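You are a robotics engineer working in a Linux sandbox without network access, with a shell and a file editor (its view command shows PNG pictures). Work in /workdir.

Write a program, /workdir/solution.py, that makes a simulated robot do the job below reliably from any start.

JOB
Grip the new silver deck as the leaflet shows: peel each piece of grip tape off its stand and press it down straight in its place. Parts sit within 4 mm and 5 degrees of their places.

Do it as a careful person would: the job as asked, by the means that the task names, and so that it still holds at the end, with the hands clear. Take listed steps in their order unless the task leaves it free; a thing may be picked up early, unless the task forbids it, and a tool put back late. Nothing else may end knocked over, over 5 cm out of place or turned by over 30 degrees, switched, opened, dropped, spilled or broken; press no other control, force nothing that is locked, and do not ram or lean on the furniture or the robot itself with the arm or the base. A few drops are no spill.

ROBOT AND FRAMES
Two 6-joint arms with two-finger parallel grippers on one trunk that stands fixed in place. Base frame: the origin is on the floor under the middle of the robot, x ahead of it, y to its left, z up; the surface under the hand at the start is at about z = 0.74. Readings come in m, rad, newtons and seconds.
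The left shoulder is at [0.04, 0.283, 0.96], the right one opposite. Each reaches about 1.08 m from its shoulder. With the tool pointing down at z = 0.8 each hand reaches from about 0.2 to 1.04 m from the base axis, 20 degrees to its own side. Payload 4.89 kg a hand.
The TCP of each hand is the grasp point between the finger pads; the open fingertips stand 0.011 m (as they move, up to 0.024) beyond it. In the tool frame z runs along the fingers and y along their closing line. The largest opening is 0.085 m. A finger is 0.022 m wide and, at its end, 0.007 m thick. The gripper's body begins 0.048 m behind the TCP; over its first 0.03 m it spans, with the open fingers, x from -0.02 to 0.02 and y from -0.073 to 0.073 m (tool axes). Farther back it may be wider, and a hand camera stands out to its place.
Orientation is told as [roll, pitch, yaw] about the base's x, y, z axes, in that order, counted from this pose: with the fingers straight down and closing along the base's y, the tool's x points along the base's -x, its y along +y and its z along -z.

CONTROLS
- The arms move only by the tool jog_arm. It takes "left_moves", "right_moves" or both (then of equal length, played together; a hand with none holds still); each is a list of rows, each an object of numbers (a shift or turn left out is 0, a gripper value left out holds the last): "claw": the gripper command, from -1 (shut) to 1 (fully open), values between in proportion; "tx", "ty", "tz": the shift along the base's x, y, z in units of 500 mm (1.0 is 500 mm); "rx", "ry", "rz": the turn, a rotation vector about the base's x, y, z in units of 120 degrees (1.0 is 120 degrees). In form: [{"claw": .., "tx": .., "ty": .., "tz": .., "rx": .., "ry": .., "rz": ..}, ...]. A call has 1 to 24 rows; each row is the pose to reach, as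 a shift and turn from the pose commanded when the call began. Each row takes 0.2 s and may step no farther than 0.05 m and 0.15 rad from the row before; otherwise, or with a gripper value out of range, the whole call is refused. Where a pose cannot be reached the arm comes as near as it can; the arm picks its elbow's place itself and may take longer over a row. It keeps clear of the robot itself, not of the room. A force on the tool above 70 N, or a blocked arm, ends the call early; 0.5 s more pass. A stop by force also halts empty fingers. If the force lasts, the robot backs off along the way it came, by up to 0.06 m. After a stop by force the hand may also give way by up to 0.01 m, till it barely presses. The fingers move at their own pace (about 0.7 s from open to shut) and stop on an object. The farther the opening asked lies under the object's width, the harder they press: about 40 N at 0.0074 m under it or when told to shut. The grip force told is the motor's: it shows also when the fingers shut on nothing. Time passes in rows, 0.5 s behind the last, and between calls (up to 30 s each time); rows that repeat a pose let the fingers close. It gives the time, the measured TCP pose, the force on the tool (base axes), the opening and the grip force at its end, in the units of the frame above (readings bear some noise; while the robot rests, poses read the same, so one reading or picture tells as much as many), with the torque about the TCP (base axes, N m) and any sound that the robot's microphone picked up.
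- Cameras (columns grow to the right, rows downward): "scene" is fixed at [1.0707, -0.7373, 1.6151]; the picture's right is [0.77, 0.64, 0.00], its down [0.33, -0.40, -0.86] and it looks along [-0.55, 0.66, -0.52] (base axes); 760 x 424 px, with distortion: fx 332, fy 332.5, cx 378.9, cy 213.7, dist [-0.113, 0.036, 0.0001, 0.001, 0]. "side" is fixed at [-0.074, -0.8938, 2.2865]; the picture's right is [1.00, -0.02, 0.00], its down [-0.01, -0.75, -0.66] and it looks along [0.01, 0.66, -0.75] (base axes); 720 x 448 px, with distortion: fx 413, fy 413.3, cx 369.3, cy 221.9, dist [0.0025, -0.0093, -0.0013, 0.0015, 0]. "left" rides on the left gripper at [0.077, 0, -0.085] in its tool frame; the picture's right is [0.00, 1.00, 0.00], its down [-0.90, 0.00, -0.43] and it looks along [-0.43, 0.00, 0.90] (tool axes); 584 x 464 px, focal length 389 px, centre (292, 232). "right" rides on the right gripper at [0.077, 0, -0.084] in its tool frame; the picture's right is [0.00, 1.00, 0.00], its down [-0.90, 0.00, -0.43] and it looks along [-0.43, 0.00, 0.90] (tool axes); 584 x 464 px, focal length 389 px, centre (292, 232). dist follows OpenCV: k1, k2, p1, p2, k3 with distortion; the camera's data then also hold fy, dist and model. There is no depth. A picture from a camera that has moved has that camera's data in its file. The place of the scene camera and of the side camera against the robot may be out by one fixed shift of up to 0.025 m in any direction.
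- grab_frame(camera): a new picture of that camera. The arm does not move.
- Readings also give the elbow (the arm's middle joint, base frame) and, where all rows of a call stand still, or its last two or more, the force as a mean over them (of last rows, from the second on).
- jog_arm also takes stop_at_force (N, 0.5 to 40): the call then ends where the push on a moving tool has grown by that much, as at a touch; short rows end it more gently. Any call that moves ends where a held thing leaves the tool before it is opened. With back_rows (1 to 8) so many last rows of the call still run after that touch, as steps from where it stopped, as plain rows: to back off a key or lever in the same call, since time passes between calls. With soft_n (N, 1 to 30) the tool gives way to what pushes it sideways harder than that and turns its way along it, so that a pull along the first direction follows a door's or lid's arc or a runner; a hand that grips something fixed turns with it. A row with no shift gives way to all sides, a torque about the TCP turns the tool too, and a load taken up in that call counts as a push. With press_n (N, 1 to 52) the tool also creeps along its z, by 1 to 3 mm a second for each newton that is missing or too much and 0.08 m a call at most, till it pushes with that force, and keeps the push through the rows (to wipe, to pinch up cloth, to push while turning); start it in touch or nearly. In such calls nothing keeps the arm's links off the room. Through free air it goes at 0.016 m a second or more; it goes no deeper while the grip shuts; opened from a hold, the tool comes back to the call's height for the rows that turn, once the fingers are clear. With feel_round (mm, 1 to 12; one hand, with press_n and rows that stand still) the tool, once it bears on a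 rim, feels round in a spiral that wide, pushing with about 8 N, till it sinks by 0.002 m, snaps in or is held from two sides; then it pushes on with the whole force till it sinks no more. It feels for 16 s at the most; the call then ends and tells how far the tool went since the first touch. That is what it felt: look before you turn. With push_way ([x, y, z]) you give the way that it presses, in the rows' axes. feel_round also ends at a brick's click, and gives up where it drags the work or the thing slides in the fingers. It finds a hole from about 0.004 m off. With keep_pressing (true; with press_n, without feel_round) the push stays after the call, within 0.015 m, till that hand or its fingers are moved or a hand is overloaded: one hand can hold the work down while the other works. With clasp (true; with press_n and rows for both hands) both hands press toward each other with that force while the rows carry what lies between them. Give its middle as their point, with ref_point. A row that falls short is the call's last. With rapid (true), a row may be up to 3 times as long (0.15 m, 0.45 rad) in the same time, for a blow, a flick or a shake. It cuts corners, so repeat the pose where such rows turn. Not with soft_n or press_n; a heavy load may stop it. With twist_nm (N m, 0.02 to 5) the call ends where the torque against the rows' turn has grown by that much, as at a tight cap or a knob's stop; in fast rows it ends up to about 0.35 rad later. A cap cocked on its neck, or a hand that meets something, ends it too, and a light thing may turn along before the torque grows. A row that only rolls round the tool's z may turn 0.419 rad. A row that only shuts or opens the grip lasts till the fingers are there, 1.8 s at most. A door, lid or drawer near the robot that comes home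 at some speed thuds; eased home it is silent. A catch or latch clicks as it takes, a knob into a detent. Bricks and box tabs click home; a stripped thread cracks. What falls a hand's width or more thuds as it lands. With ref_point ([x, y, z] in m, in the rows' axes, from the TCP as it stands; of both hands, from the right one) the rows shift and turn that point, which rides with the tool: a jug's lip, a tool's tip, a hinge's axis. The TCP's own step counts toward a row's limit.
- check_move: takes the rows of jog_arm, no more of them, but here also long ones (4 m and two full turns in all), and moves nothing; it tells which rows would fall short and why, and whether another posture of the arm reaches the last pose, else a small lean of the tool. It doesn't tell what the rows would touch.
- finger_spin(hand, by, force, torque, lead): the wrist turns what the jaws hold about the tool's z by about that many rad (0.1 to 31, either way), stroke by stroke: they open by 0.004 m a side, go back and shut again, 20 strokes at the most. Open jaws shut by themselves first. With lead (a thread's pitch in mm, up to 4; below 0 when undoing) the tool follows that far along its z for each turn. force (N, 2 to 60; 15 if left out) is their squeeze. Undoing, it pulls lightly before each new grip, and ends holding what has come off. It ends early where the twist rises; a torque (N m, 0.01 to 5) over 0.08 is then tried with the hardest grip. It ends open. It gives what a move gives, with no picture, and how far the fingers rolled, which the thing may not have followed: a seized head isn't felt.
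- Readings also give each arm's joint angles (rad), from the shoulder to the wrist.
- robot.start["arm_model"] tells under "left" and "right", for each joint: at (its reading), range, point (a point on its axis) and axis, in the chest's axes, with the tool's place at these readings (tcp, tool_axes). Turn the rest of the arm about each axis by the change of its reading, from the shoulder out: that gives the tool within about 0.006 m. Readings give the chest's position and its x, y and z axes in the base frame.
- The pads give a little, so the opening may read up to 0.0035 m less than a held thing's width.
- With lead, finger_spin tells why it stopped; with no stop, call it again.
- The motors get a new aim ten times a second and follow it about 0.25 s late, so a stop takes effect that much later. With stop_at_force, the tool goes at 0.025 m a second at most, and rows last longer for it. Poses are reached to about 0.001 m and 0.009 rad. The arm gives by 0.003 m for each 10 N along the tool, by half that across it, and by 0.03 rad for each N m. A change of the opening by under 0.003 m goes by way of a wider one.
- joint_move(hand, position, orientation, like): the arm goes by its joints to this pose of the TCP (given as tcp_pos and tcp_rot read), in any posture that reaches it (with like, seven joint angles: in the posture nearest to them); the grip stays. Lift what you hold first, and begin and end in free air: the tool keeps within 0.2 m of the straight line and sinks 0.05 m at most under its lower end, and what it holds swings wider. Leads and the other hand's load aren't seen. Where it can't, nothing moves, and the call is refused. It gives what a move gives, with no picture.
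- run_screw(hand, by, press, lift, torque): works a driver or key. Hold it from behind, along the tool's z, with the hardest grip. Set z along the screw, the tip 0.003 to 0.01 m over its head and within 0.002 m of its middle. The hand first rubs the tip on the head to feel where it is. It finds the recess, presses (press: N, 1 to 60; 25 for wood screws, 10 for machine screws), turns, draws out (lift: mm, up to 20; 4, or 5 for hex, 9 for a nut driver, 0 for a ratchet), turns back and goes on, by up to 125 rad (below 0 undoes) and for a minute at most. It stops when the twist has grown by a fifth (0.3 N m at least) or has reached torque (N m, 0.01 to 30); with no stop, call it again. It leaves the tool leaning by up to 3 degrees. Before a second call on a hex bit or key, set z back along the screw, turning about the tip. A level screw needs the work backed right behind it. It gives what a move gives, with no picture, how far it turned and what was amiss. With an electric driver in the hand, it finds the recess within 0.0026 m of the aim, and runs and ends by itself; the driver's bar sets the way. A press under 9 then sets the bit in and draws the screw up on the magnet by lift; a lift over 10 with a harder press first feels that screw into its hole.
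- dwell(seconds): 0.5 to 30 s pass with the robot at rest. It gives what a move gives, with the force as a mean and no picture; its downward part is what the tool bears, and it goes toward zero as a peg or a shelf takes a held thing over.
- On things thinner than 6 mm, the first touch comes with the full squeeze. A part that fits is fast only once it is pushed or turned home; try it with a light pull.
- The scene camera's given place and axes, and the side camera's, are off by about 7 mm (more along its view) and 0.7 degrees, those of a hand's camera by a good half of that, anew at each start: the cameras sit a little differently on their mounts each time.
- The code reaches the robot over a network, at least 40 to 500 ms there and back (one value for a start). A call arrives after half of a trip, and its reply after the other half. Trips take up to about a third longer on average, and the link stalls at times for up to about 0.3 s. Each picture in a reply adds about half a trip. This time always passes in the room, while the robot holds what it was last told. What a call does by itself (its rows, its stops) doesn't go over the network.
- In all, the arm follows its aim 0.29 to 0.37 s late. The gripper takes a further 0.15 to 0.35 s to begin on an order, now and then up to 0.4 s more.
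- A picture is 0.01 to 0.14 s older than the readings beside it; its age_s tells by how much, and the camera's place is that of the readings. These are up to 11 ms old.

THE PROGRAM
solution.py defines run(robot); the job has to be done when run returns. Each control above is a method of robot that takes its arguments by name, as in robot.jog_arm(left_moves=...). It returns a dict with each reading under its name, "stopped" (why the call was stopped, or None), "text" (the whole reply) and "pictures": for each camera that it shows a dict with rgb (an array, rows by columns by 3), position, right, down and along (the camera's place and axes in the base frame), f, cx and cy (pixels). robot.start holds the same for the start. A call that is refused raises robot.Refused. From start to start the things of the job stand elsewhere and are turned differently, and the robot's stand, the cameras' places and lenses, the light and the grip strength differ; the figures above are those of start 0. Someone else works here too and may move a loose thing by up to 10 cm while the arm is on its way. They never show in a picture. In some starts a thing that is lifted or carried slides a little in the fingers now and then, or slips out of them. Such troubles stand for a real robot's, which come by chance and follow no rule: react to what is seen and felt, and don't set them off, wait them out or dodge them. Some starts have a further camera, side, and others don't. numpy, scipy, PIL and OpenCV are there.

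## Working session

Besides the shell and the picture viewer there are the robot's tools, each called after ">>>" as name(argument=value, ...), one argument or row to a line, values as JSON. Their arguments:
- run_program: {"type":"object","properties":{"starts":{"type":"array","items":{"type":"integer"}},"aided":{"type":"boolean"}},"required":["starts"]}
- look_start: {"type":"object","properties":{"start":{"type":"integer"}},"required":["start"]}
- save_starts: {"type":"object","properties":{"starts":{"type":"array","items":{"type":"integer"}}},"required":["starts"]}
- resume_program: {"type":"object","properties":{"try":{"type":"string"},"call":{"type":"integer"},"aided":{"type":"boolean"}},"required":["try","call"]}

Start 0 reads:
clock: 0.0
left_tcp_pos: [0.5653, 0.2097, 1.0903]
left_tcp_rot: [0.0, 0.0, 0.002]
left_force: [0.6, 0.7, -0.8]
left_wrist_torque: [0.01, 0.01, -0.01]
left_grip_width: 0.0853
left_finger_force: 0.1
left_joint angles: [0.147, 0.099, 0.0, 1.6, 1.7, 1.571, 0.148]
left_elbow: [0.1008, 0.4094, 1.3838]
right_tcp_pos: [0.6562, -0.4652, 1.052]
right_tcp_rot: [0.0, 0.0, 0.0]
right_force: [-0.5, -0.3, 0.4]
right_wrist_torque: [0.01, 0.04, 0.06]
right_grip_width: 0.0852
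right_finger_force: 0.0
right_joint angles: [-0.302, 0.234, 0.0, 1.541, 1.775, 1.571, -0.302]
right_elbow: [0.1545, -0.445, 1.3728]
chest position: [0.0, 0.0001, 0.9599]
chest axes: [[1.0, 0.0004, 0.0], [-0.0004, 1.0, 0.0], [0.0, 0.0, 1.0]]
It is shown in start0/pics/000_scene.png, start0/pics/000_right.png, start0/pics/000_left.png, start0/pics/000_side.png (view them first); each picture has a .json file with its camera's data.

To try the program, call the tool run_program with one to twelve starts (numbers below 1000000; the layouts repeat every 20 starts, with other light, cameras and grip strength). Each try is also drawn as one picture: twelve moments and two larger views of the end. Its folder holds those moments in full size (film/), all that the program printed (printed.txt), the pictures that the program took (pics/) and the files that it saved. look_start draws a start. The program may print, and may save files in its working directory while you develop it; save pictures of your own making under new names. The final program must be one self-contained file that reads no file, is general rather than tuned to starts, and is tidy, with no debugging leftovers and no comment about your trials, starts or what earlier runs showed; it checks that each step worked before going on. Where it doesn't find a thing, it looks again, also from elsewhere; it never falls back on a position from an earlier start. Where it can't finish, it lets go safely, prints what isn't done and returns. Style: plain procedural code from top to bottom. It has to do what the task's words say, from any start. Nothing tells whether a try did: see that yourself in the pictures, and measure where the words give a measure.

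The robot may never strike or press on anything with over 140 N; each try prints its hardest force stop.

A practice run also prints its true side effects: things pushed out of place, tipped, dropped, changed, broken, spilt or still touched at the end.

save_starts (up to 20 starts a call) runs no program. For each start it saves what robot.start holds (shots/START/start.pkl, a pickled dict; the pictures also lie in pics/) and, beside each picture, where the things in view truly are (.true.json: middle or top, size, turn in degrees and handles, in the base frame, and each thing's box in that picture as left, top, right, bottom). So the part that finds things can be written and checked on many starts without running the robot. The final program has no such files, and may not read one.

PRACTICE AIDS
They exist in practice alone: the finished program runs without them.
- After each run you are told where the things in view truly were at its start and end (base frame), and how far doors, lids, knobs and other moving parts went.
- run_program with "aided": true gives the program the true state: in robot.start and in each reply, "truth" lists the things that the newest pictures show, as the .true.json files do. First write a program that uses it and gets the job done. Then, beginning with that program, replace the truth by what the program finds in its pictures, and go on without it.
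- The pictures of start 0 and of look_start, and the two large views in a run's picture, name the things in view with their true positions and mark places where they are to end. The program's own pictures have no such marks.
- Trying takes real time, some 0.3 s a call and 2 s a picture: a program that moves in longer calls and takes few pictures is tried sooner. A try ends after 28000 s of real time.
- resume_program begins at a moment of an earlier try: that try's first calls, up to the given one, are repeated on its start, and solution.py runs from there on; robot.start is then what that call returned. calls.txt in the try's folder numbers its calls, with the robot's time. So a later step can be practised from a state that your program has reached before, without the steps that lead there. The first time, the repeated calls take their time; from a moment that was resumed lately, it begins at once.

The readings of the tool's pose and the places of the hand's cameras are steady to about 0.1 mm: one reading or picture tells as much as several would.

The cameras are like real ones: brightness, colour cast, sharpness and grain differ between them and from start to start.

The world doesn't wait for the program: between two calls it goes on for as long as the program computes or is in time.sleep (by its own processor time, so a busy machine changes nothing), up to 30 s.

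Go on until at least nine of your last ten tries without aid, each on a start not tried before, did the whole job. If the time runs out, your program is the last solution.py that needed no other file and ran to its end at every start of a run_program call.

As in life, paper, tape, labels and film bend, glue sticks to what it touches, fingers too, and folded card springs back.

```bash
cd /workdir; ls -laR . | head -50; for f in start0/pics/*.json; do echo $f; cat $f; echo; done; nproc; free -g; python3 -c "import cv2, scipy, numpy; print(cv2.__version__, scipy.__version__, numpy.__version__)"
```

```text
.:
total 16
drwxr-xr-x  4 agent agent 4096 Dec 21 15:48 .
drwxr-xr-x 22 root  root  4096 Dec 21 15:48 ..
drwxr-xr-x  2 agent agent 4096 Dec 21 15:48 pics
drwxr-xr-x  3 agent agent 4096 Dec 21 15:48 start0

./pics:
total 8
drwxr-xr-x 2 agent agent 4096 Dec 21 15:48 .
drwxr-xr-x 4 agent agent 4096 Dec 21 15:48 ..

./start0:
total 12
drwxr-xr-x 3 agent agent 4096 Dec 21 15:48 .
drwxr-xr-x 4 agent agent 4096 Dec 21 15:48 ..
drwxr-xr-x 2 agent agent 4096 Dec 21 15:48 pics

./start0/pics:
total 1632
drwxr-xr-x 2 agent agent   4096 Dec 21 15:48 .
drwxr-xr-x 3 agent agent   4096 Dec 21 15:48 ..
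-rw-r--r-- 1 agent agent    196 Jan  1  1970 000_left.json
-rw-r--r-- 1 agent agent 328280 Jan  1  1970 000_left.png
-rw-r--r-- 1 agent agent    196 Jan  1  1970 000_right.json
-rw-r--r-- 1 agent agent 313030 Jan  1  1970 000_right.png
-rw-r--r-- 1 agent agent    272 Jan  1  1970 000_scene.json
-rw-r--r-- 1 agent agent 479149 Jan  1  1970 000_scene.png
-rw-r--r-- 1 agent agent    275 Jan  1  1970 000_side.json
-rw-r--r-- 1 agent agent 519095 Jan  1  1970 000_side.png
start0/pics/000_left.json
{"position": [0.4888, 0.2094, 1.1749], "right": [-0.0014, 1.0, -0.0002], "down": [0.9025, 0.0015, 0.4306], "along": [0.4306, 0.0004, -0.9025], "f": 389.0, "cx": 292.0, "cy": 232.0, "age_s": 0.022}
start0/pics/000_right.json
{"position": [0.5795, -0.4643, 1.1366], "right": [-0.0006, 1.0, 0.0006], "down": [0.9022, 0.0003, 0.4313], "along": [0.4313, 0.0007, -0.9022], "f": 389.0, "cx": 292.0, "cy": 232.0, "age_s": 0.027}
start0/pics/000_scene.json
{"position": [1.0707, -0.7373, 1.6151], "right": [0.7678, 0.6407, 0.0], "down": [0.3316, -0.3974, -0.8556], "along": [-0.5482, 0.657, -0.5176], "f": 332.0, "cx": 378.9, "cy": 213.7, "fy": 332.5, "dist": [-0.113, 0.036, 0.0001, 0.001, 0], "model": "radial", "age_s": 0.034}
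start0/pics/000_side.json
{"position": [-0.074, -0.8938, 2.2865], "right": [0.9998, -0.02, 0.0], "down": [-0.015, -0.7507, -0.6605], "along": [0.0132, 0.6603, -0.7509], "f": 413.0, "cx": 369.3, "cy": 221.9, "fy": 413.3, "dist": [0.0025, -0.0093, -0.0013, 0.0015, 0], "model": "radial", "age_s": 0.073}
2
               total        used        free      shared  buff/cache   available
Mem:               3           0           3           0           0           3
Swap:              0           0           0
4.12.0 1.16.1 2.3.5
```

View /workdir/start0/pics/000_scene.png

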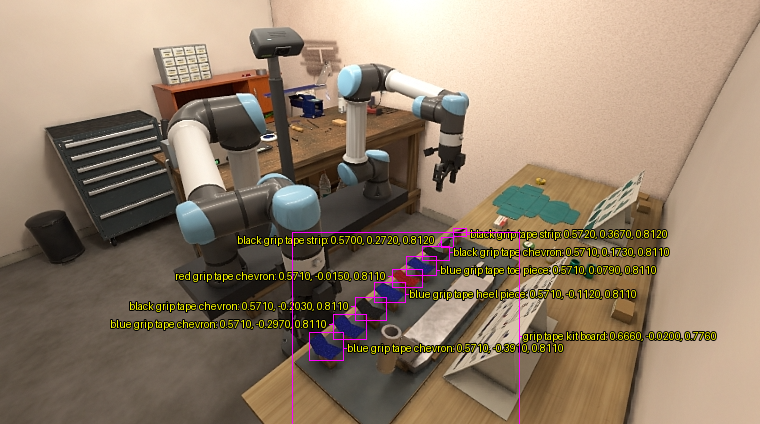

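View /workdir/start0/pics/000_right.png

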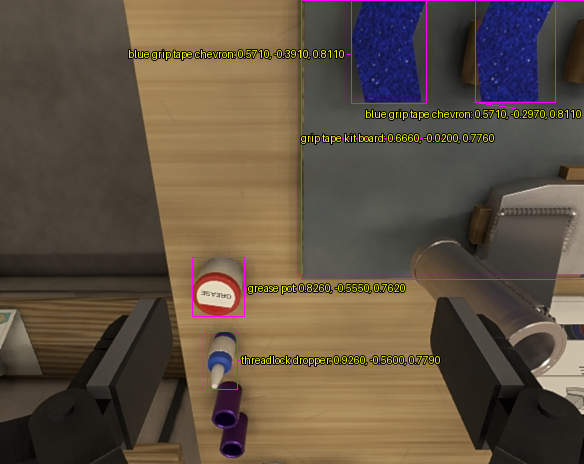

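View /workdir/start0/pics/000_left.png

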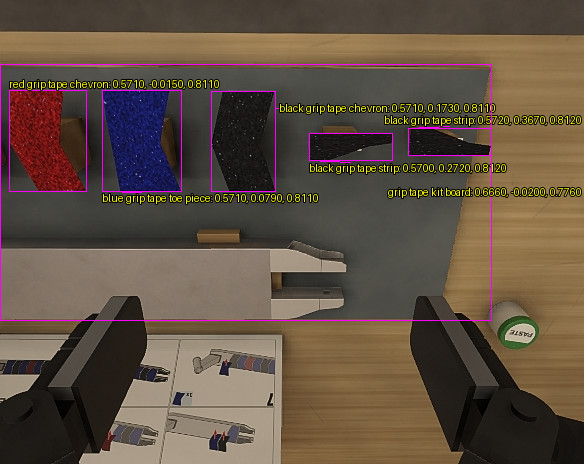

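View /workdir/start0/pics/000_side.png

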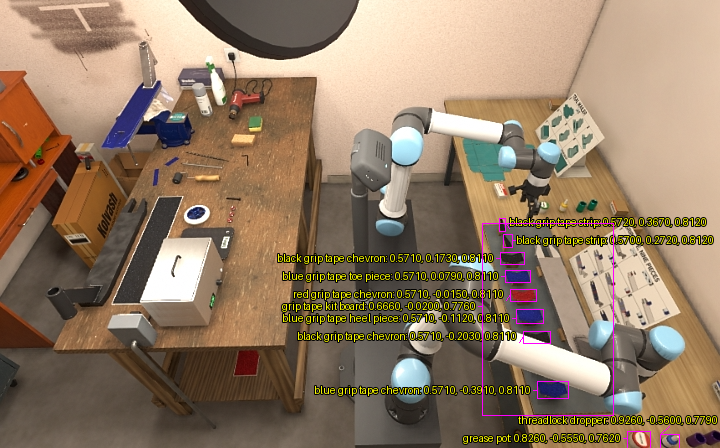

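>>> save_starts(
  starts=[0,1,2,3,4,5,6,7,8,9,10,11,12,13,14,15,16,17,18,19],
)

```text
shots/0: start.pkl, pics/000_scene.true.json, pics/000_right.true.json, pics/000_left.true.json, pics/000_side.true.json
shots/1: start.pkl, pics/000_scene.true.json, pics/000_right.true.json, pics/000_left.true.json, pics/000_side.true.json
shots/2: start.pkl, pics/000_scene.true.json, pics/000_right.true.json, pics/000_left.true.json, pics/000_side.true.json
shots/3: start.pkl, pics/000_scene.true.json, pics/000_right.true.json, pics/000_left.true.json, pics/000_side.true.json
shots/4: start.pkl, pics/000_scene.true.json, pics/000_right.true.json, pics/000_left.true.json, pics/000_side.true.json
shots/5: start.pkl, pics/000_scene.true.json, pics/000_right.true.json, pics/000_left.true.json, pics/000_side.true.json
shots/6: start.pkl, pics/000_scene.true.json, pics/000_right.true.json, pics/000_left.true.json, pics/000_side.true.json
shots/7: start.pkl, pics/000_scene.true.json, pics/000_right.true.json, pics/000_left.true.json, pics/000_side.true.json
shots/8: start.pkl, pics/000_scene.true.json, pics/000_right.true.json, pics/000_left.true.json, pics/000_side.true.json
shots/9: start.pkl, pics/000_scene.true.json, pics/000_right.true.json, pics/000_left.true.json, pics/000_side.true.json
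shots/10: start.pkl, pics/000_scene.true.json, pics/000_right.true.json, pics/000_left.true.json, pics/000_side.true.json
shots/11: start.pkl, pics/000_scene.true.json, pics/000_right.true.json, pics/000_left.true.json, pics/000_side.true.json
shots/12: start.pkl, pics/000_scene.true.json, pics/000_right.true.json, pics/000_left.true.json, pics/000_side.true.json
shots/13: start.pkl, pics/000_scene.true.json, pics/000_right.true.json, pics/000_left.true.json, pics/000_side.true.json
shots/14: start.pkl, pics/000_scene.true.json, pics/000_right.true.json, pics/000_left.true.json, pics/000_side.true.json
shots/15: start.pkl, pics/000_scene.true.json, pics/000_right.true.json, pics/000_left.true.json, pics/000_side.true.json
shots/16: start.pkl, pics/000_scene.true.json, pics/000_right.true.json, pics/000_left.true.json, pics/000_side.true.json
shots/17: start.pkl, pics/000_scene.true.json, pics/000_right.true.json, pics/000_left.true.json, pics/000_side.true.json
shots/18: start.pkl, pics/000_scene.true.json, pics/000_right.true.json, pics/000_left.true.json, pics/000_side.true.json
shots/19: start.pkl, pics/000_scene.true.json, pics/000_right.true.json, pics/000_left.true.json, pics/000_side.true.json
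```

>>> look_start(
  start=1,
)

```text
clock: 0.0
left_tcp_pos: [0.6835, 0.265, 1.0433]
left_tcp_rot: [0.0, 0.0, 0.0]
left_force: [0.1, -0.3, 0.0]
left_wrist_torque: [-0.01, 0.0, -0.01]
left_grip_width: 0.0851
left_finger_force: 0.0
left_joint angles: [0.035, 0.346, 0.0, 1.417, 1.763, 1.571, 0.035]
left_elbow: [0.2045, 0.4086, 1.3577]
right_tcp_pos: [0.6077, -0.3749, 1.0192]
right_tcp_rot: [-0.002, 0.0, 0.002]
right_force: [-0.1, 0.1, -1.3]
right_wrist_torque: [0.04, 0.0, -0.01]
right_grip_width: 0.0853
right_finger_force: 0.1
right_joint angles: [-0.164, 0.14, 0.0, 1.742, 1.883, 1.573, -0.164]
right_elbow: [0.1216, -0.4223, 1.3795]
chest position: [-0.0001, 0.0001, 0.96]
chest axes: [[1.0, 0.0004, 0.0], [-0.0004, 1.0, 0.0], [0.0, 0.0, 1.0]]
pictures: runs/002_start1/pics/000_scene.png, runs/002_start1/pics/000_right.png, runs/002_start1/pics/000_left.png, runs/002_start1/pics/000_side.png
```

```bash
cd /workdir; ls shots/0 shots/0/pics; cat shots/0/pics/000_scene.true.json; echo; python3 -c "
import pickle
d=pickle.load(open('shots/0/start.pkl','rb'))
for k,v in d.items():
    if k=='pictures':
        for c,p in v.items(): print(c,{a:(b if a!='rgb' else b.shape) for a,b in p.items()})
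    else: print(k,':',v)
"
```

```text
shots/0:
pics
start.pkl

shots/0/pics:
000_left.json
000_left.png
000_left.true.json
000_right.json
000_right.png
000_right.true.json
000_scene.json
000_scene.png
000_scene.true.json
000_side.json
000_side.png
000_side.true.json
{"time_s": 0.0, "things": [{"name": "black grip tape strip", "centre": [0.572, 0.367, 0.812], "size": [0.078, 0.025, 0.001], "yaw": -90.0, "tilt": 0, "foot_top_z": [0.811, 0.813], "box": [453, 228, 466, 236]}, {"name": "black grip tape strip", "centre": [0.57, 0.272, 0.812], "size": [0.078, 0.025, 0.001], "yaw": -90.0, "tilt": 0, "foot_top_z": [0.811, 0.813], "box": [441, 237, 453, 247]}, {"name": "blue grip tape heel piece", "centre": [0.571, -0.112, 0.811], "size": [0.06, 0.094, 0.001], "yaw": -90.0, "tilt": 0, "foot_top_z": [0.809, 0.813], "box": [374, 282, 405, 302]}, {"name": "black grip tape chevron", "centre": [0.571, 0.173, 0.811], "size": [0.06, 0.094, 0.001], "yaw": -90.0, "tilt": 0, "foot_top_z": [0.809, 0.813], "box": [422, 246, 449, 260]}, {"name": "blue grip tape chevron", "centre": [0.571, -0.297, 0.811], "size": [0.06, 0.094, 0.001], "yaw": -90.0, "tilt": 0, "foot_top_z": [0.809, 0.813], "box": [333, 314, 366, 339]}, {"name": "red grip tape chevron", "centre": [0.571, -0.015, 0.811], "size": [0.06, 0.094, 0.001], "yaw": -90.0, "tilt": 0, "foot_top_z": [0.809, 0.813], "box": [392, 269, 422, 287]}, {"name": "blue grip tape chevron", "centre": [0.571, -0.391, 0.811], "size": [0.06, 0.094, 0.001], "yaw": -90.0, "tilt": 0, "foot_top_z": [0.809, 0.813], "box": [309, 332, 343, 360]}, {"name": "black grip tape chevron", "centre": [0.571, -0.203, 0.811], "size": [0.06, 0.094, 0.001], "yaw": -90.0, "tilt": 0, "foot_top_z": [0.809, 0.813], "box": [355, 297, 386, 320]}, {"name": "blue grip tape toe piece",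 "centre": [0.571, 0.079, 0.811], "size": [0.06, 0.094, 0.001], "yaw": -90.0, "tilt": 0, "foot_top_z": [0.809, 0.813], "box": [406, 256, 436, 275]}, {"name": "grease pot", "centre": [0.826, -0.555, 0.762], "size": [0.053, 0.053, 0.045], "yaw": -100.0, "tilt": 0, "foot_top_z": [0.74, 0.785]}, {"name": "threadlock dropper", "centre": [0.926, -0.56, 0.779], "size": [0.029, 0.029, 0.078], "yaw": 90.0, "tilt": 0, "foot_top_z": [0.74, 0.818]}, {"name": "grip tape kit board", "centre": [0.666, -0.02, 0.776], "size": [0.88, 0.32, 0.072], "yaw": -90.0, "tilt": 0, "foot_top_z": [0.74, 0.812], "box": [292, 232, 519, 437]}]}
stopped : None
text : clock: 0.0
left_tcp_pos: [0.5653, 0.2097, 1.0903]
left_tcp_rot: [0.0, 0.0, 0.002]
left_force: [0.6, 0.7, -0.8]
left_wrist_torque: [0.01, 0.01, -0.01]
left_grip_width: 0.0853
left_finger_force: 0.1
left_joint angles: [0.147, 0.099, 0.0, 1.6, 1.7, 1.571, 0.148]
left_elbow: [0.1008, 0.4094, 1.3838]
right_tcp_pos: [0.6562, -0.4652, 1.052]
right_tcp_rot: [0.0, 0.0, 0.0]
right_force: [-0.5, -0.3, 0.4]
right_wrist_torque: [0.01, 0.04, 0.06]
right_grip_width: 0.0852
right_finger_force: 0.0
right_joint angles: [-0.302, 0.234, 0.0, 1.541, 1.775, 1.571, -0.302]
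right_elbow: [0.1545, -0.445, 1.3728]
chest position: [0.0, 0.0001, 0.9599]
chest axes: [[1.0, 0.0004, 0.0], [-0.0004, 1.0, 0.0], [0.0, 0.0, 1.0]]
clock : 0.0
left_tcp_pos : [0.5653, 0.2097, 1.0903]
left_tcp_rot : [0.0, 0.0, 0.002]
left_force : [0.6, 0.7, -0.8]
left_wrist_torque : [0.01, 0.01, -0.01]
left_grip_width : 0.0853
left_finger_force : 0.1
left_joint angles : [0.147, 0.099, 0.0, 1.6, 1.7, 1.571, 0.148]
left_elbow : [0.1008, 0.4094, 1.3838]
right_tcp_pos : [0.6562, -0.4652, 1.052]
right_tcp_rot : [0.0, 0.0, 0.0]
right_force : [-0.5, -0.3, 0.4]
right_wrist_torque : [0.01, 0.04, 0.06]
right_grip_width : 0.0852
right_finger_force : 0.0
right_joint angles : [-0.302, 0.234, 0.0, 1.541, 1.775, 1.571, -0.302]
right_elbow : [0.1545, -0.445, 1.3728]
chest position : [0.0, 0.0001, 0.9599]
chest axes : [[1.0, 0.0004, 0.0], [-0.0004, 1.0, 0.0], [0.0, 0.0, 1.0]]
scene {'position': array([ 1.0707, -0.7373,  1.6151]), 'right': array([0.7678, 0.6407, 0.    ]), 'down': array([ 0.3316, -0.3974, -0.8556]), 'along': array([-0.5482,  0.657 , -0.5176]), 'f': 332.0, 'cx': 378.9, 'cy': 213.7, 'fy': 332.5, 'dist': array([-1.13e-01,  3.60e-02,  1.00e-04,  1.00e-03,  0.00e+00]), 'model': 'radial', 'age_s': 0.034, 'rgb': (424, 760, 3)}
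right {'position': array([ 0.5795, -0.4643,  1.1366]), 'right': array([-6.e-04,  1.e+00,  6.e-04]), 'down': array([9.022e-01, 3.000e-04, 4.313e-01]), 'along': array([ 4.313e-01,  7.000e-04, -9.022e-01]), 'f': 389.0, 'cx': 292.0, 'cy': 232.0, 'age_s': 0.027, 'rgb': (464, 584, 3)}
left {'position': array([0.4888, 0.2094, 1.1749]), 'right': array([-1.4e-03,  1.0e+00, -2.0e-04]), 'down': array([0.9025, 0.0015, 0.4306]), 'along': array([ 4.306e-01,  4.000e-04, -9.025e-01]), 'f': 389.0, 'cx': 292.0, 'cy': 232.0, 'age_s': 0.022, 'rgb': (464, 584, 3)}
side {'position': array([-0.074 , -0.8938,  2.2865]), 'right': array([ 0.9998, -0.02  ,  0.    ]), 'down': array([-0.015 , -0.7507, -0.6605]), 'along': array([ 0.0132,  0.6603, -0.7509]), 'f': 413.0, 'cx': 369.3, 'cy': 221.9, 'fy': 413.3, 'dist': array([ 0.0025, -0.0093, -0.0013,  0.0015,  0.    ]), 'model': 'radial', 'age_s': 0.073, 'rgb': (448, 720, 3)}
arm_model : {'left': {'at': [0.14713, 0.09913, 0.0, 1.60082, 1.69995, 1.57045, 0.14783], 'range': [[-2.96706, 2.96706], [-1.65806, 1.95477], [0.0, 0.0], [0.03491, 2.86234], [-1.15192, 4.76475], [-2.96706, 2.96706], [-3.05433, 3.05433]], 'point': [[0.06, 0.42, 0.0], [0.0398, 0.2835, 0.0], [0.0398, 0.2835, 0.0], [0.1006, 0.4069, 0.4229], [0.4851, 0.3499, 0.3725], [0.4665, 0.2243, 0.3725], [0.5654, 0.2096, 0.2725]], 'axis': [[0.0, 0.0, -1.0], [0.1467, 0.9892, 0.0], [0.0, 0.0, 0.0], [0.1467, 0.9892, 0.0], [-0.1467, -0.9892, 0.0], [0.9892, -0.1467, 0.0001], [-0.0001, 0.0003, 1.0]], 'slides': [False, False, False, False, False, False, False], 'tcp': [0.5654, 0.2095, 0.1304], 'tool_axes': [[-1.0, -0.0006, -0.0001], [-0.0006, 1.0, -0.0003], [0.0001, -0.0003, -1.0]]}, 'right': {'at': [-0.30247, 0.23405, 0.0, 1.54113, 1.7757, 1.57027, -0.30212], 'range': [[-2.96706, 2.96706], [-1.65806, 1.95477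], [0.0, 0.0], [0.03491, 2.86234], [-1.15192, 4.76475], [-2.96706, 2.96706], [-3.05433, 3.05433]], 'point': [[0.06, -0.42, 0.0], [0.1011, -0.2883, 0.0], [0.1011, -0.2883, 0.0], [0.1562, -0.4427, 0.4134], [0.5226, -0.5571, 0.3338], [0.5604, -0.4358, 0.3338], [0.656, -0.4656, 0.2339]], 'axis': [[0.0, 0.0, 1.0], [0.298, 0.9546, 0.0], [0.0, 0.0, 0.0], [0.298, 0.9546, 0.0], [-0.298, -0.9546, 0.0], [-0.9546, 0.298, -0.0005], [0.0007, 0.0003, -1.0]], 'slides': [False, False, False, False, False, False, False], 'tcp': [0.6561, -0.4656, 0.0918], 'tool_axes': [[-1.0, 0.0005, -0.0007], [0.0005, 1.0, 0.0003], [0.0007, 0.0003, -1.0]]}}
```

View /workdir/runs/002_start1/pics/000_scene.png

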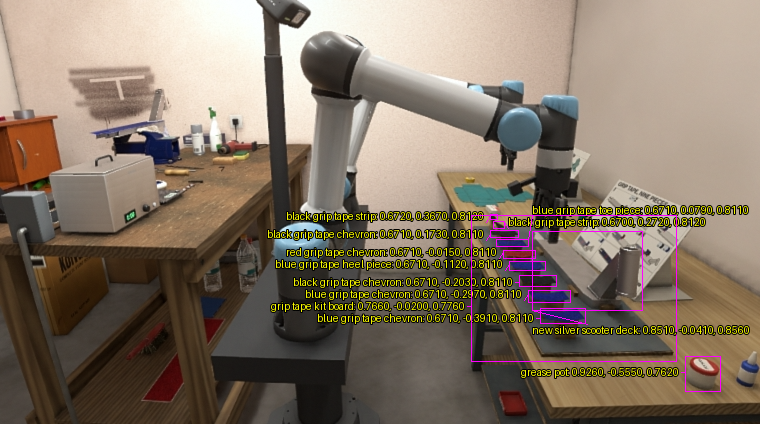

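View /workdir/runs/002_start1/pics/000_left.png

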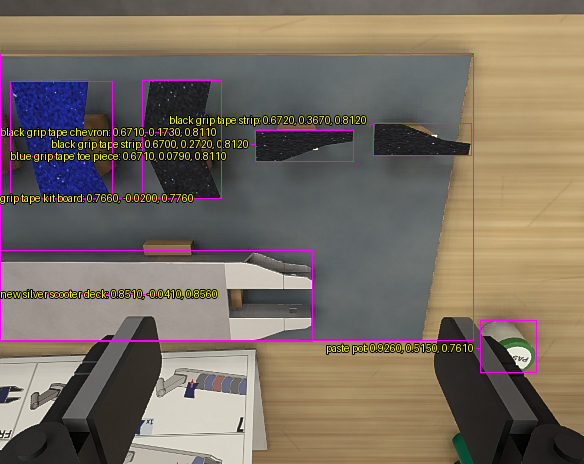

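```bash
cd /workdir; python3 -c "
import json,glob,pickle
for s in range(20):
    th={}
    for f in glob.glob(f'shots/{s}/pics/*.true.json'):
        for t in json.load(open(f))['things']:
            th[(t['name'],tuple(t['centre']))]=t
    d=pickle.load(open(f'shots/{s}/start.pkl','rb'))
    print('== start',s, d['left_tcp_pos'],d['right_tcp_pos'],list(d['pictures']), d['chest position'], [ (p['f'],p['rgb'].shape) for p in d['pictures'].values()])
    for k,t in sorted(th.items(), key=lambda kv: kv[0][1][1]):
        if s<3 or 'deck' in t['name'] or 'board' in t['name'] or 'red' in t['name']: print('  ',t['name'],t['centre'],t['size'],t['yaw'],t['tilt'],t['foot_top_z'],{a:b for a,b in t.items() if a not in ('name','centre','size','yaw','tilt','foot_top_z','box')})
"
```

```text
== start 0 [0.5653, 0.2097, 1.0903] [0.6562, -0.4652, 1.052] ['scene', 'right', 'left', 'side'] [0.0, 0.0001, 0.9599] [(332.0, (424, 760, 3)), (389.0, (464, 584, 3)), (389.0, (464, 584, 3)), (413.0, (448, 720, 3))]
   threadlock dropper [0.926, -0.56, 0.779] [0.029, 0.029, 0.078] 90.0 0 [0.74, 0.818] {}
   grease pot [0.826, -0.555, 0.762] [0.053, 0.053, 0.045] -100.0 0 [0.74, 0.785] {}
   blue grip tape chevron [0.571, -0.391, 0.811] [0.06, 0.094, 0.001] -90.0 0 [0.809, 0.813] {}
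   blue grip tape chevron [0.571, -0.297, 0.811] [0.06, 0.094, 0.001] -90.0 0 [0.809, 0.813] {}
   black grip tape chevron [0.571, -0.203, 0.811] [0.06, 0.094, 0.001] -90.0 0 [0.809, 0.813] {}
   blue grip tape heel piece [0.571, -0.112, 0.811] [0.06, 0.094, 0.001] -90.0 0 [0.809, 0.813] {}
   grip tape kit board [0.666, -0.02, 0.776] [0.88, 0.32, 0.072] -90.0 0 [0.74, 0.812] {}
   red grip tape chevron [0.571, -0.015, 0.811] [0.06, 0.094, 0.001] -90.0 0 [0.809, 0.813] {}
   blue grip tape toe piece [0.571, 0.079, 0.811] [0.06, 0.094, 0.001] -90.0 0 [0.809, 0.813] {}
   black grip tape chevron [0.571, 0.173, 0.811] [0.06, 0.094, 0.001] -90.0 0 [0.809, 0.813] {}
   black grip tape strip [0.57, 0.272, 0.812] [0.078, 0.025, 0.001] -90.0 0 [0.811, 0.813] {}
   black grip tape strip [0.572, 0.367, 0.812] [0.078, 0.025, 0.001] -90.0 0 [0.811, 0.813] {}
== start 1 [0.6835, 0.265, 1.0433] [0.6077, -0.3749, 1.0192] ['scene', 'right', 'left', 'side'] [-0.0001, 0.0001, 0.96] [(431.0, (424, 760, 3)), (389.0, (464, 584, 3)), (389.0, (464, 584, 3)), (396.0, (448, 720, 3))]
   grease pot [0.926, -0.555, 0.762] [0.053, 0.053, 0.045] -100.0 0 [0.74, 0.785] {}
   blue grip tape chevron [0.671, -0.391, 0.811] [0.06, 0.094, 0.001] -90.0 0 [0.809, 0.813] {}
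   blue grip tape chevron [0.671, -0.297, 0.811] [0.06, 0.094, 0.001] -90.0 0 [0.809, 0.813] {}
   black grip tape chevron [0.671, -0.203, 0.811] [0.06, 0.094, 0.001] -90.0 0 [0.809, 0.813] {}
   blue grip tape heel piece [0.671, -0.112, 0.811] [0.06, 0.094, 0.001] -90.0 0 [0.809, 0.813] {}
   new silver scooter deck [0.851, -0.041, 0.856] [0.646, 0.102, 0.207] -90.0 0 [0.752, 0.959] {}
   grip tape kit board [0.766, -0.02, 0.776] [0.88, 0.32, 0.072] -90.0 0 [0.74, 0.812] {}
   red grip tape chevron [0.671, -0.015, 0.811] [0.06, 0.094, 0.001] -90.0 0 [0.809, 0.813] {}
   blue grip tape toe piece [0.671, 0.079, 0.811] [0.06, 0.094, 0.001] -90.0 0 [0.809, 0.813] {}
   black grip tape chevron [0.671, 0.173, 0.811] [0.06, 0.094, 0.001] -90.0 0 [0.809, 0.813] {}
   black grip tape strip [0.67, 0.272, 0.812] [0.078, 0.025, 0.001] -90.0 0 [0.811, 0.813] {}
   black grip tape strip [0.672, 0.367, 0.812] [0.078, 0.025, 0.001] -90.0 0 [0.811, 0.813] {}
   paste pot [0.926, 0.515, 0.761] [0.049, 0.049, 0.042] -100.0 0 [0.74, 0.782] {}
== start 2 [0.53, 0.1826, 1.1026] [0.6482, -0.2889, 1.0379] ['scene', 'right', 'left', 'side'] [-0.0001, -0.0002, 0.9599] [(415.2, (424, 760, 3)), (389.0, (464, 584, 3)), (389.0, (464, 584, 3)), (386.6, (448, 720, 3))]
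   grease pot [0.876, -0.555, 0.762] [0.053, 0.053, 0.045] -100.0 0 [0.74, 0.785] {}
   blue grip tape chevron [0.621, -0.392, 0.811] [0.06, 0.094, 0.001] -90.0 0 [0.809, 0.813] {}
   blue grip tape chevron [0.621, -0.298, 0.811] [0.06, 0.094, 0.001] -90.0 0 [0.809, 0.813] {}
   black grip tape chevron [0.621, -0.204, 0.811] [0.06, 0.094, 0.001] -90.0 0 [0.809, 0.813] {}
   blue grip tape heel piece [0.621, -0.112, 0.811] [0.06, 0.094, 0.001] -90.0 0 [0.809, 0.813] {}
   new silver scooter deck [0.801, -0.041, 0.856] [0.646, 0.102, 0.207] -90.0 0 [0.752, 0.959] {}
   grip tape kit board [0.716, -0.02, 0.776] [0.88, 0.32, 0.072] -90.0 0 [0.74, 0.812] {}
   red grip tape chevron [0.621, -0.016, 0.811] [0.06, 0.094, 0.001] -90.0 0 [0.809, 0.813] {}
   blue grip tape toe piece [0.621, 0.079, 0.811] [0.06, 0.094, 0.001] -90.0 0 [0.809, 0.813] {}
   black grip tape chevron [0.621, 0.172, 0.811] [0.06, 0.094, 0.001] -90.0 0 [0.809, 0.813] {}
   black grip tape strip [0.62, 0.272, 0.812] [0.078, 0.025, 0.001] -90.0 0 [0.811, 0.813] {}
   black grip tape strip [0.622, 0.367, 0.812] [0.078, 0.025, 0.001] -90.0 0 [0.811, 0.813] {}
== start 3 [0.6648, 0.294, 1.0466] [0.5875, -0.2115, 1.0256] ['scene', 'right', 'left', 'side'] [0.0, -0.0001, 0.96] [(435.8, (424, 760, 3)), (389.0, (464, 584, 3)), (389.0, (464, 584, 3)), (354.8, (448, 720, 3))]
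   grip tape kit board [0.816, 0.08, 0.776] [0.88, 0.32, 0.072] -90.0 0 [0.74, 0.812] {}
   red grip tape chevron [0.721, 0.084, 0.811] [0.06, 0.094, 0.001] -90.0 0 [0.809, 0.813] {}
== start 4 [0.5463, 0.1254, 1.1143] [0.5752, -0.4732, 1.0721] ['scene', 'right', 'left', 'side'] [0.0001, 0.0, 0.96] [(410.3, (424, 760, 3)), (389.0, (464, 584, 3)), (389.0, (464, 584, 3)), (312.2, (448, 720, 3))]
   grip tape kit board [0.716, -0.07, 0.776] [0.88, 0.32, 0.072] -90.0 0 [0.74, 0.812] {}
   red grip tape chevron [0.621, -0.065, 0.811] [0.06, 0.094, 0.001] -90.0 0 [0.809, 0.813] {}
== start 5 [0.5154, 0.22, 1.1179] [0.6039, -0.2425, 1.118] ['scene', 'right', 'left', 'side'] [0.0001, 0.0001, 0.9599] [(396.2, (424, 760, 3)), (389.0, (464, 584, 3)), (389.0, (464, 584, 3)), (383.7, (448, 720, 3))]
   new silver scooter deck [0.801, 0.009, 0.856] [0.646, 0.102, 0.207] -90.0 0 [0.752, 0.959] {}
   red grip tape chevron [0.621, 0.034, 0.811] [0.06, 0.094, 0.001] -90.0 0 [0.809, 0.813] {}
== start 6 [0.6425, 0.3078, 1.0204] [0.5176, -0.2157, 1.0942] ['scene', 'right', 'left', 'side'] [0.0001, 0.0, 0.9599] [(415.5, (424, 760, 3)), (389.0, (464, 584, 3)), (389.0, (464, 584, 3)), (397.4, (448, 720, 3))]
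   new silver scooter deck [0.851, 0.059, 0.856] [0.646, 0.102, 0.207] -90.0 0 [0.752, 0.959] {}
   grip tape kit board [0.766, 0.08, 0.776] [0.88, 0.32, 0.072] -90.0 0 [0.74, 0.812] {}
   red grip tape chevron [0.671, 0.084, 0.811] [0.06, 0.094, 0.001] -90.0 0 [0.809, 0.813] {}
== start 7 [0.5502, 0.1066, 1.1054] [0.5688, -0.3801, 1.0953] ['scene', 'right', 'left', 'side'] [-0.0, 0.0, 0.96] [(421.9, (424, 760, 3)), (389.0, (464, 584, 3)), (389.0, (464, 584, 3)), (391.2, (448, 720, 3))]
   grip tape kit board [0.716, -0.02, 0.776] [0.88, 0.32, 0.072] -90.0 0 [0.74, 0.812] {}
   red grip tape chevron [0.621, -0.015, 0.811] [0.06, 0.094, 0.001] -90.0 0 [0.809, 0.813] {}
== start 8 [0.6241, 0.1177, 1.0387] [0.5205, -0.4237, 1.0731] ['scene', 'right', 'left', 'side'] [0.0, 0.0002, 0.9601] [(351.5, (424, 760, 3)), (389.0, (464, 584, 3)), (389.0, (464, 584, 3)), (565.3, (448, 720, 3))]
   new silver scooter deck [0.751, -0.091, 0.856] [0.646, 0.102, 0.207] -90.0 0 [0.752, 0.959] {}
   grip tape kit board [0.666, -0.07, 0.776] [0.88, 0.32, 0.072] -90.0 0 [0.74, 0.812] {}
   red grip tape chevron [0.571, -0.065, 0.811] [0.06, 0.094, 0.001] -90.0 0 [0.809, 0.813] {}
== start 9 [0.5465, 0.1253, 1.059] [0.549, -0.2538, 1.0906] ['scene', 'right', 'left', 'side'] [-0.0, -0.0, 0.96] [(411.9, (424, 760, 3)), (389.0, (464, 584, 3)), (389.0, (464, 584, 3)), (383.7, (448, 720, 3))]
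   new silver scooter deck [0.801, -0.041, 0.856] [0.646, 0.102, 0.207] -90.0 0 [0.752, 0.959] {}
   grip tape kit board [0.716, -0.02, 0.776] [0.88, 0.32, 0.072] -90.0 0 [0.74, 0.812] {}
   red grip tape chevron [0.621, -0.016, 0.811] [0.06, 0.094, 0.001] -90.0 0 [0.809, 0.813] {}
== start 10 [0.5391, 0.2636, 1.1147] [0.6418, -0.1943, 1.0393] ['scene', 'right', 'left', 'side'] [-0.0001, -0.0, 0.96] [(431.3, (424, 760, 3)), (389.0, (464, 584, 3)), (389.0, (464, 584, 3)), (424.4, (448, 720, 3))]
   new silver scooter deck [0.851, 0.059, 0.856] [0.646, 0.102, 0.207] -90.0 0 [0.752, 0.959] {}
   grip tape kit board [0.766, 0.08, 0.776] [0.88, 0.32, 0.072] -90.0 0 [0.74, 0.812] {}
   red grip tape chevron [0.671, 0.084, 0.811] [0.06, 0.094, 0.001] -90.0 0 [0.809, 0.813] {}
== start 11 [0.5501, 0.1087, 1.0289] [0.6328, -0.4267, 1.077] ['scene', 'right', 'left', 'side'] [-0.0, -0.0001, 0.96] [(410.6, (424, 760, 3)), (389.0, (464, 584, 3)), (389.0, (464, 584, 3)), (387.6, (448, 720, 3))]
   new silver scooter deck [0.751, -0.141, 0.856] [0.646, 0.102, 0.207] -90.0 0 [0.752, 0.959] {}
   grip tape kit board [0.666, -0.12, 0.776] [0.88, 0.32, 0.072] -90.0 0 [0.74, 0.812] {}
   red grip tape chevron [0.571, -0.116, 0.811] [0.06, 0.094, 0.001] -90.0 0 [0.809, 0.813] {}
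== start 12 [0.6221, 0.0724, 1.029] [0.5096, -0.3852, 1.0447] ['scene', 'right', 'left', 'side'] [0.0001, 0.0001, 0.96] [(426.1, (424, 760, 3)), (389.0, (464, 584, 3)), (389.0, (464, 584, 3)), (368.5, (448, 720, 3))]
   new silver scooter deck [0.851, -0.141, 0.856] [0.646, 0.102, 0.207] -90.0 0 [0.752, 0.959] {}
   grip tape kit board [0.766, -0.12, 0.776] [0.88, 0.32, 0.072] -90.0 0 [0.74, 0.812] {}
   red grip tape chevron [0.671, -0.115, 0.811] [0.06, 0.094, 0.001] -90.0 0 [0.809, 0.813] {}
== start 13 [0.6017, 0.1544, 1.0702] [0.619, -0.345, 1.0544] ['scene', 'right', 'left', 'side'] [-0.0, 0.0002, 0.9599] [(315.5, (424, 760, 3)), (389.0, (464, 584, 3)), (389.0, (464, 584, 3)), (376.8, (448, 720, 3))]
   new silver scooter deck [0.801, -0.041, 0.856] [0.646, 0.102, 0.207] -90.0 0 [0.752, 0.959] {}
   grip tape kit board [0.716, -0.02, 0.776] [0.88, 0.32, 0.072] -90.0 0 [0.74, 0.812] {}
   red grip tape chevron [0.621, -0.015, 0.811] [0.06, 0.094, 0.001] -90.0 0 [0.809, 0.813] {}
== start 14 [0.6497, 0.2441, 1.0555] [0.5602, -0.2633, 1.0969] ['scene', 'right', 'left', 'side'] [-0.0002, -0.0001, 0.96] [(411.0, (424, 760, 3)), (389.0, (464, 584, 3)), (389.0, (464, 584, 3)), (298.9, (448, 720, 3))]
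   grip tape kit board [0.816, 0.03, 0.776] [0.88, 0.32, 0.072] -90.0 0 [0.74, 0.812] {}
   red grip tape chevron [0.721, 0.034, 0.811] [0.06, 0.094, 0.001] -90.0 0 [0.809, 0.813] {}
== start 15 [0.5411, 0.1462, 1.115] [0.5324, -0.2809, 1.1249] ['scene', 'right', 'left', 'side'] [0.0, 0.0002, 0.9599] [(411.7, (424, 760, 3)), (389.0, (464, 584, 3)), (389.0, (464, 584, 3)), (419.2, (448, 720, 3))]
   new silver scooter deck [0.751, -0.041, 0.856] [0.646, 0.102, 0.207] -90.0 0 [0.752, 0.959] {}
   grip tape kit board [0.666, -0.02, 0.776] [0.88, 0.32, 0.072] -90.0 0 [0.74, 0.812] {}
   red grip tape chevron [0.571, -0.016, 0.811] [0.06, 0.094, 0.001] -90.0 0 [0.809, 0.813] {}
== start 16 [0.6367, 0.3066, 1.1] [0.5834, -0.2705, 1.0963] ['scene', 'right', 'left', 'side'] [0.0, 0.0002, 0.9601] [(399.1, (424, 760, 3)), (389.0, (464, 584, 3)), (389.0, (464, 584, 3)), (393.1, (448, 720, 3))]
   red grip tape chevron [0.721, 0.034, 0.811] [0.06, 0.094, 0.001] -90.0 0 [0.809, 0.813] {}
== start 17 [0.5537, 0.0864, 1.0365] [0.571, -0.4323, 1.0838] ['scene', 'right', 'left', 'side'] [-0.0001, -0.0, 0.9601] [(369.6, (424, 760, 3)), (389.0, (464, 584, 3)), (389.0, (464, 584, 3)), (430.6, (448, 720, 3))]
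   grip tape kit board [0.816, -0.12, 0.776] [0.88, 0.32, 0.072] -90.0 0 [0.74, 0.812] {}
   red grip tape chevron [0.721, -0.116, 0.811] [0.06, 0.094, 0.001] -90.0 0 [0.809, 0.813] {}
== start 18 [0.5825, 0.1565, 1.0672] [0.5914, -0.3139, 1.1097] ['scene', 'right', 'left', 'side'] [0.0001, 0.0, 0.9599] [(412.0, (424, 760, 3)), (389.0, (464, 584, 3)), (389.0, (464, 584, 3)), (451.2, (448, 720, 3))]
   red grip tape chevron [0.771, -0.015, 0.811] [0.06, 0.094, 0.001] -90.0 0 [0.809, 0.813] {}
== start 19 [0.5364, 0.1623, 1.1181] [0.5526, -0.2752, 1.0734] ['scene', 'right', 'left', 'side'] [0.0001, -0.0, 0.9598] [(387.9, (424, 760, 3)), (389.0, (464, 584, 3)), (389.0, (464, 584, 3)), (289.5, (448, 720, 3))]
   red grip tape chevron [0.671, -0.016, 0.811] [0.06, 0.094, 0.001] -90.0 0 [0.809, 0.813] {}
```

```bash
cd /workdir; mkdir -p tmp; python3 -c "
import cv2,numpy as np
for cam in ['scene','left','right']:
    ims=[cv2.resize(cv2.imread(f'shots/{s}/pics/000_{cam}.png'),(400,280),interpolation=cv2.INTER_AREA) for s in range(20)]
    cv2.imwrite(f'tmp/all_{cam}.png',np.vstack([np.hstack(ims[i*5:i*5+5]) for i in range(4)]))
"
```

```text
(no output)
```

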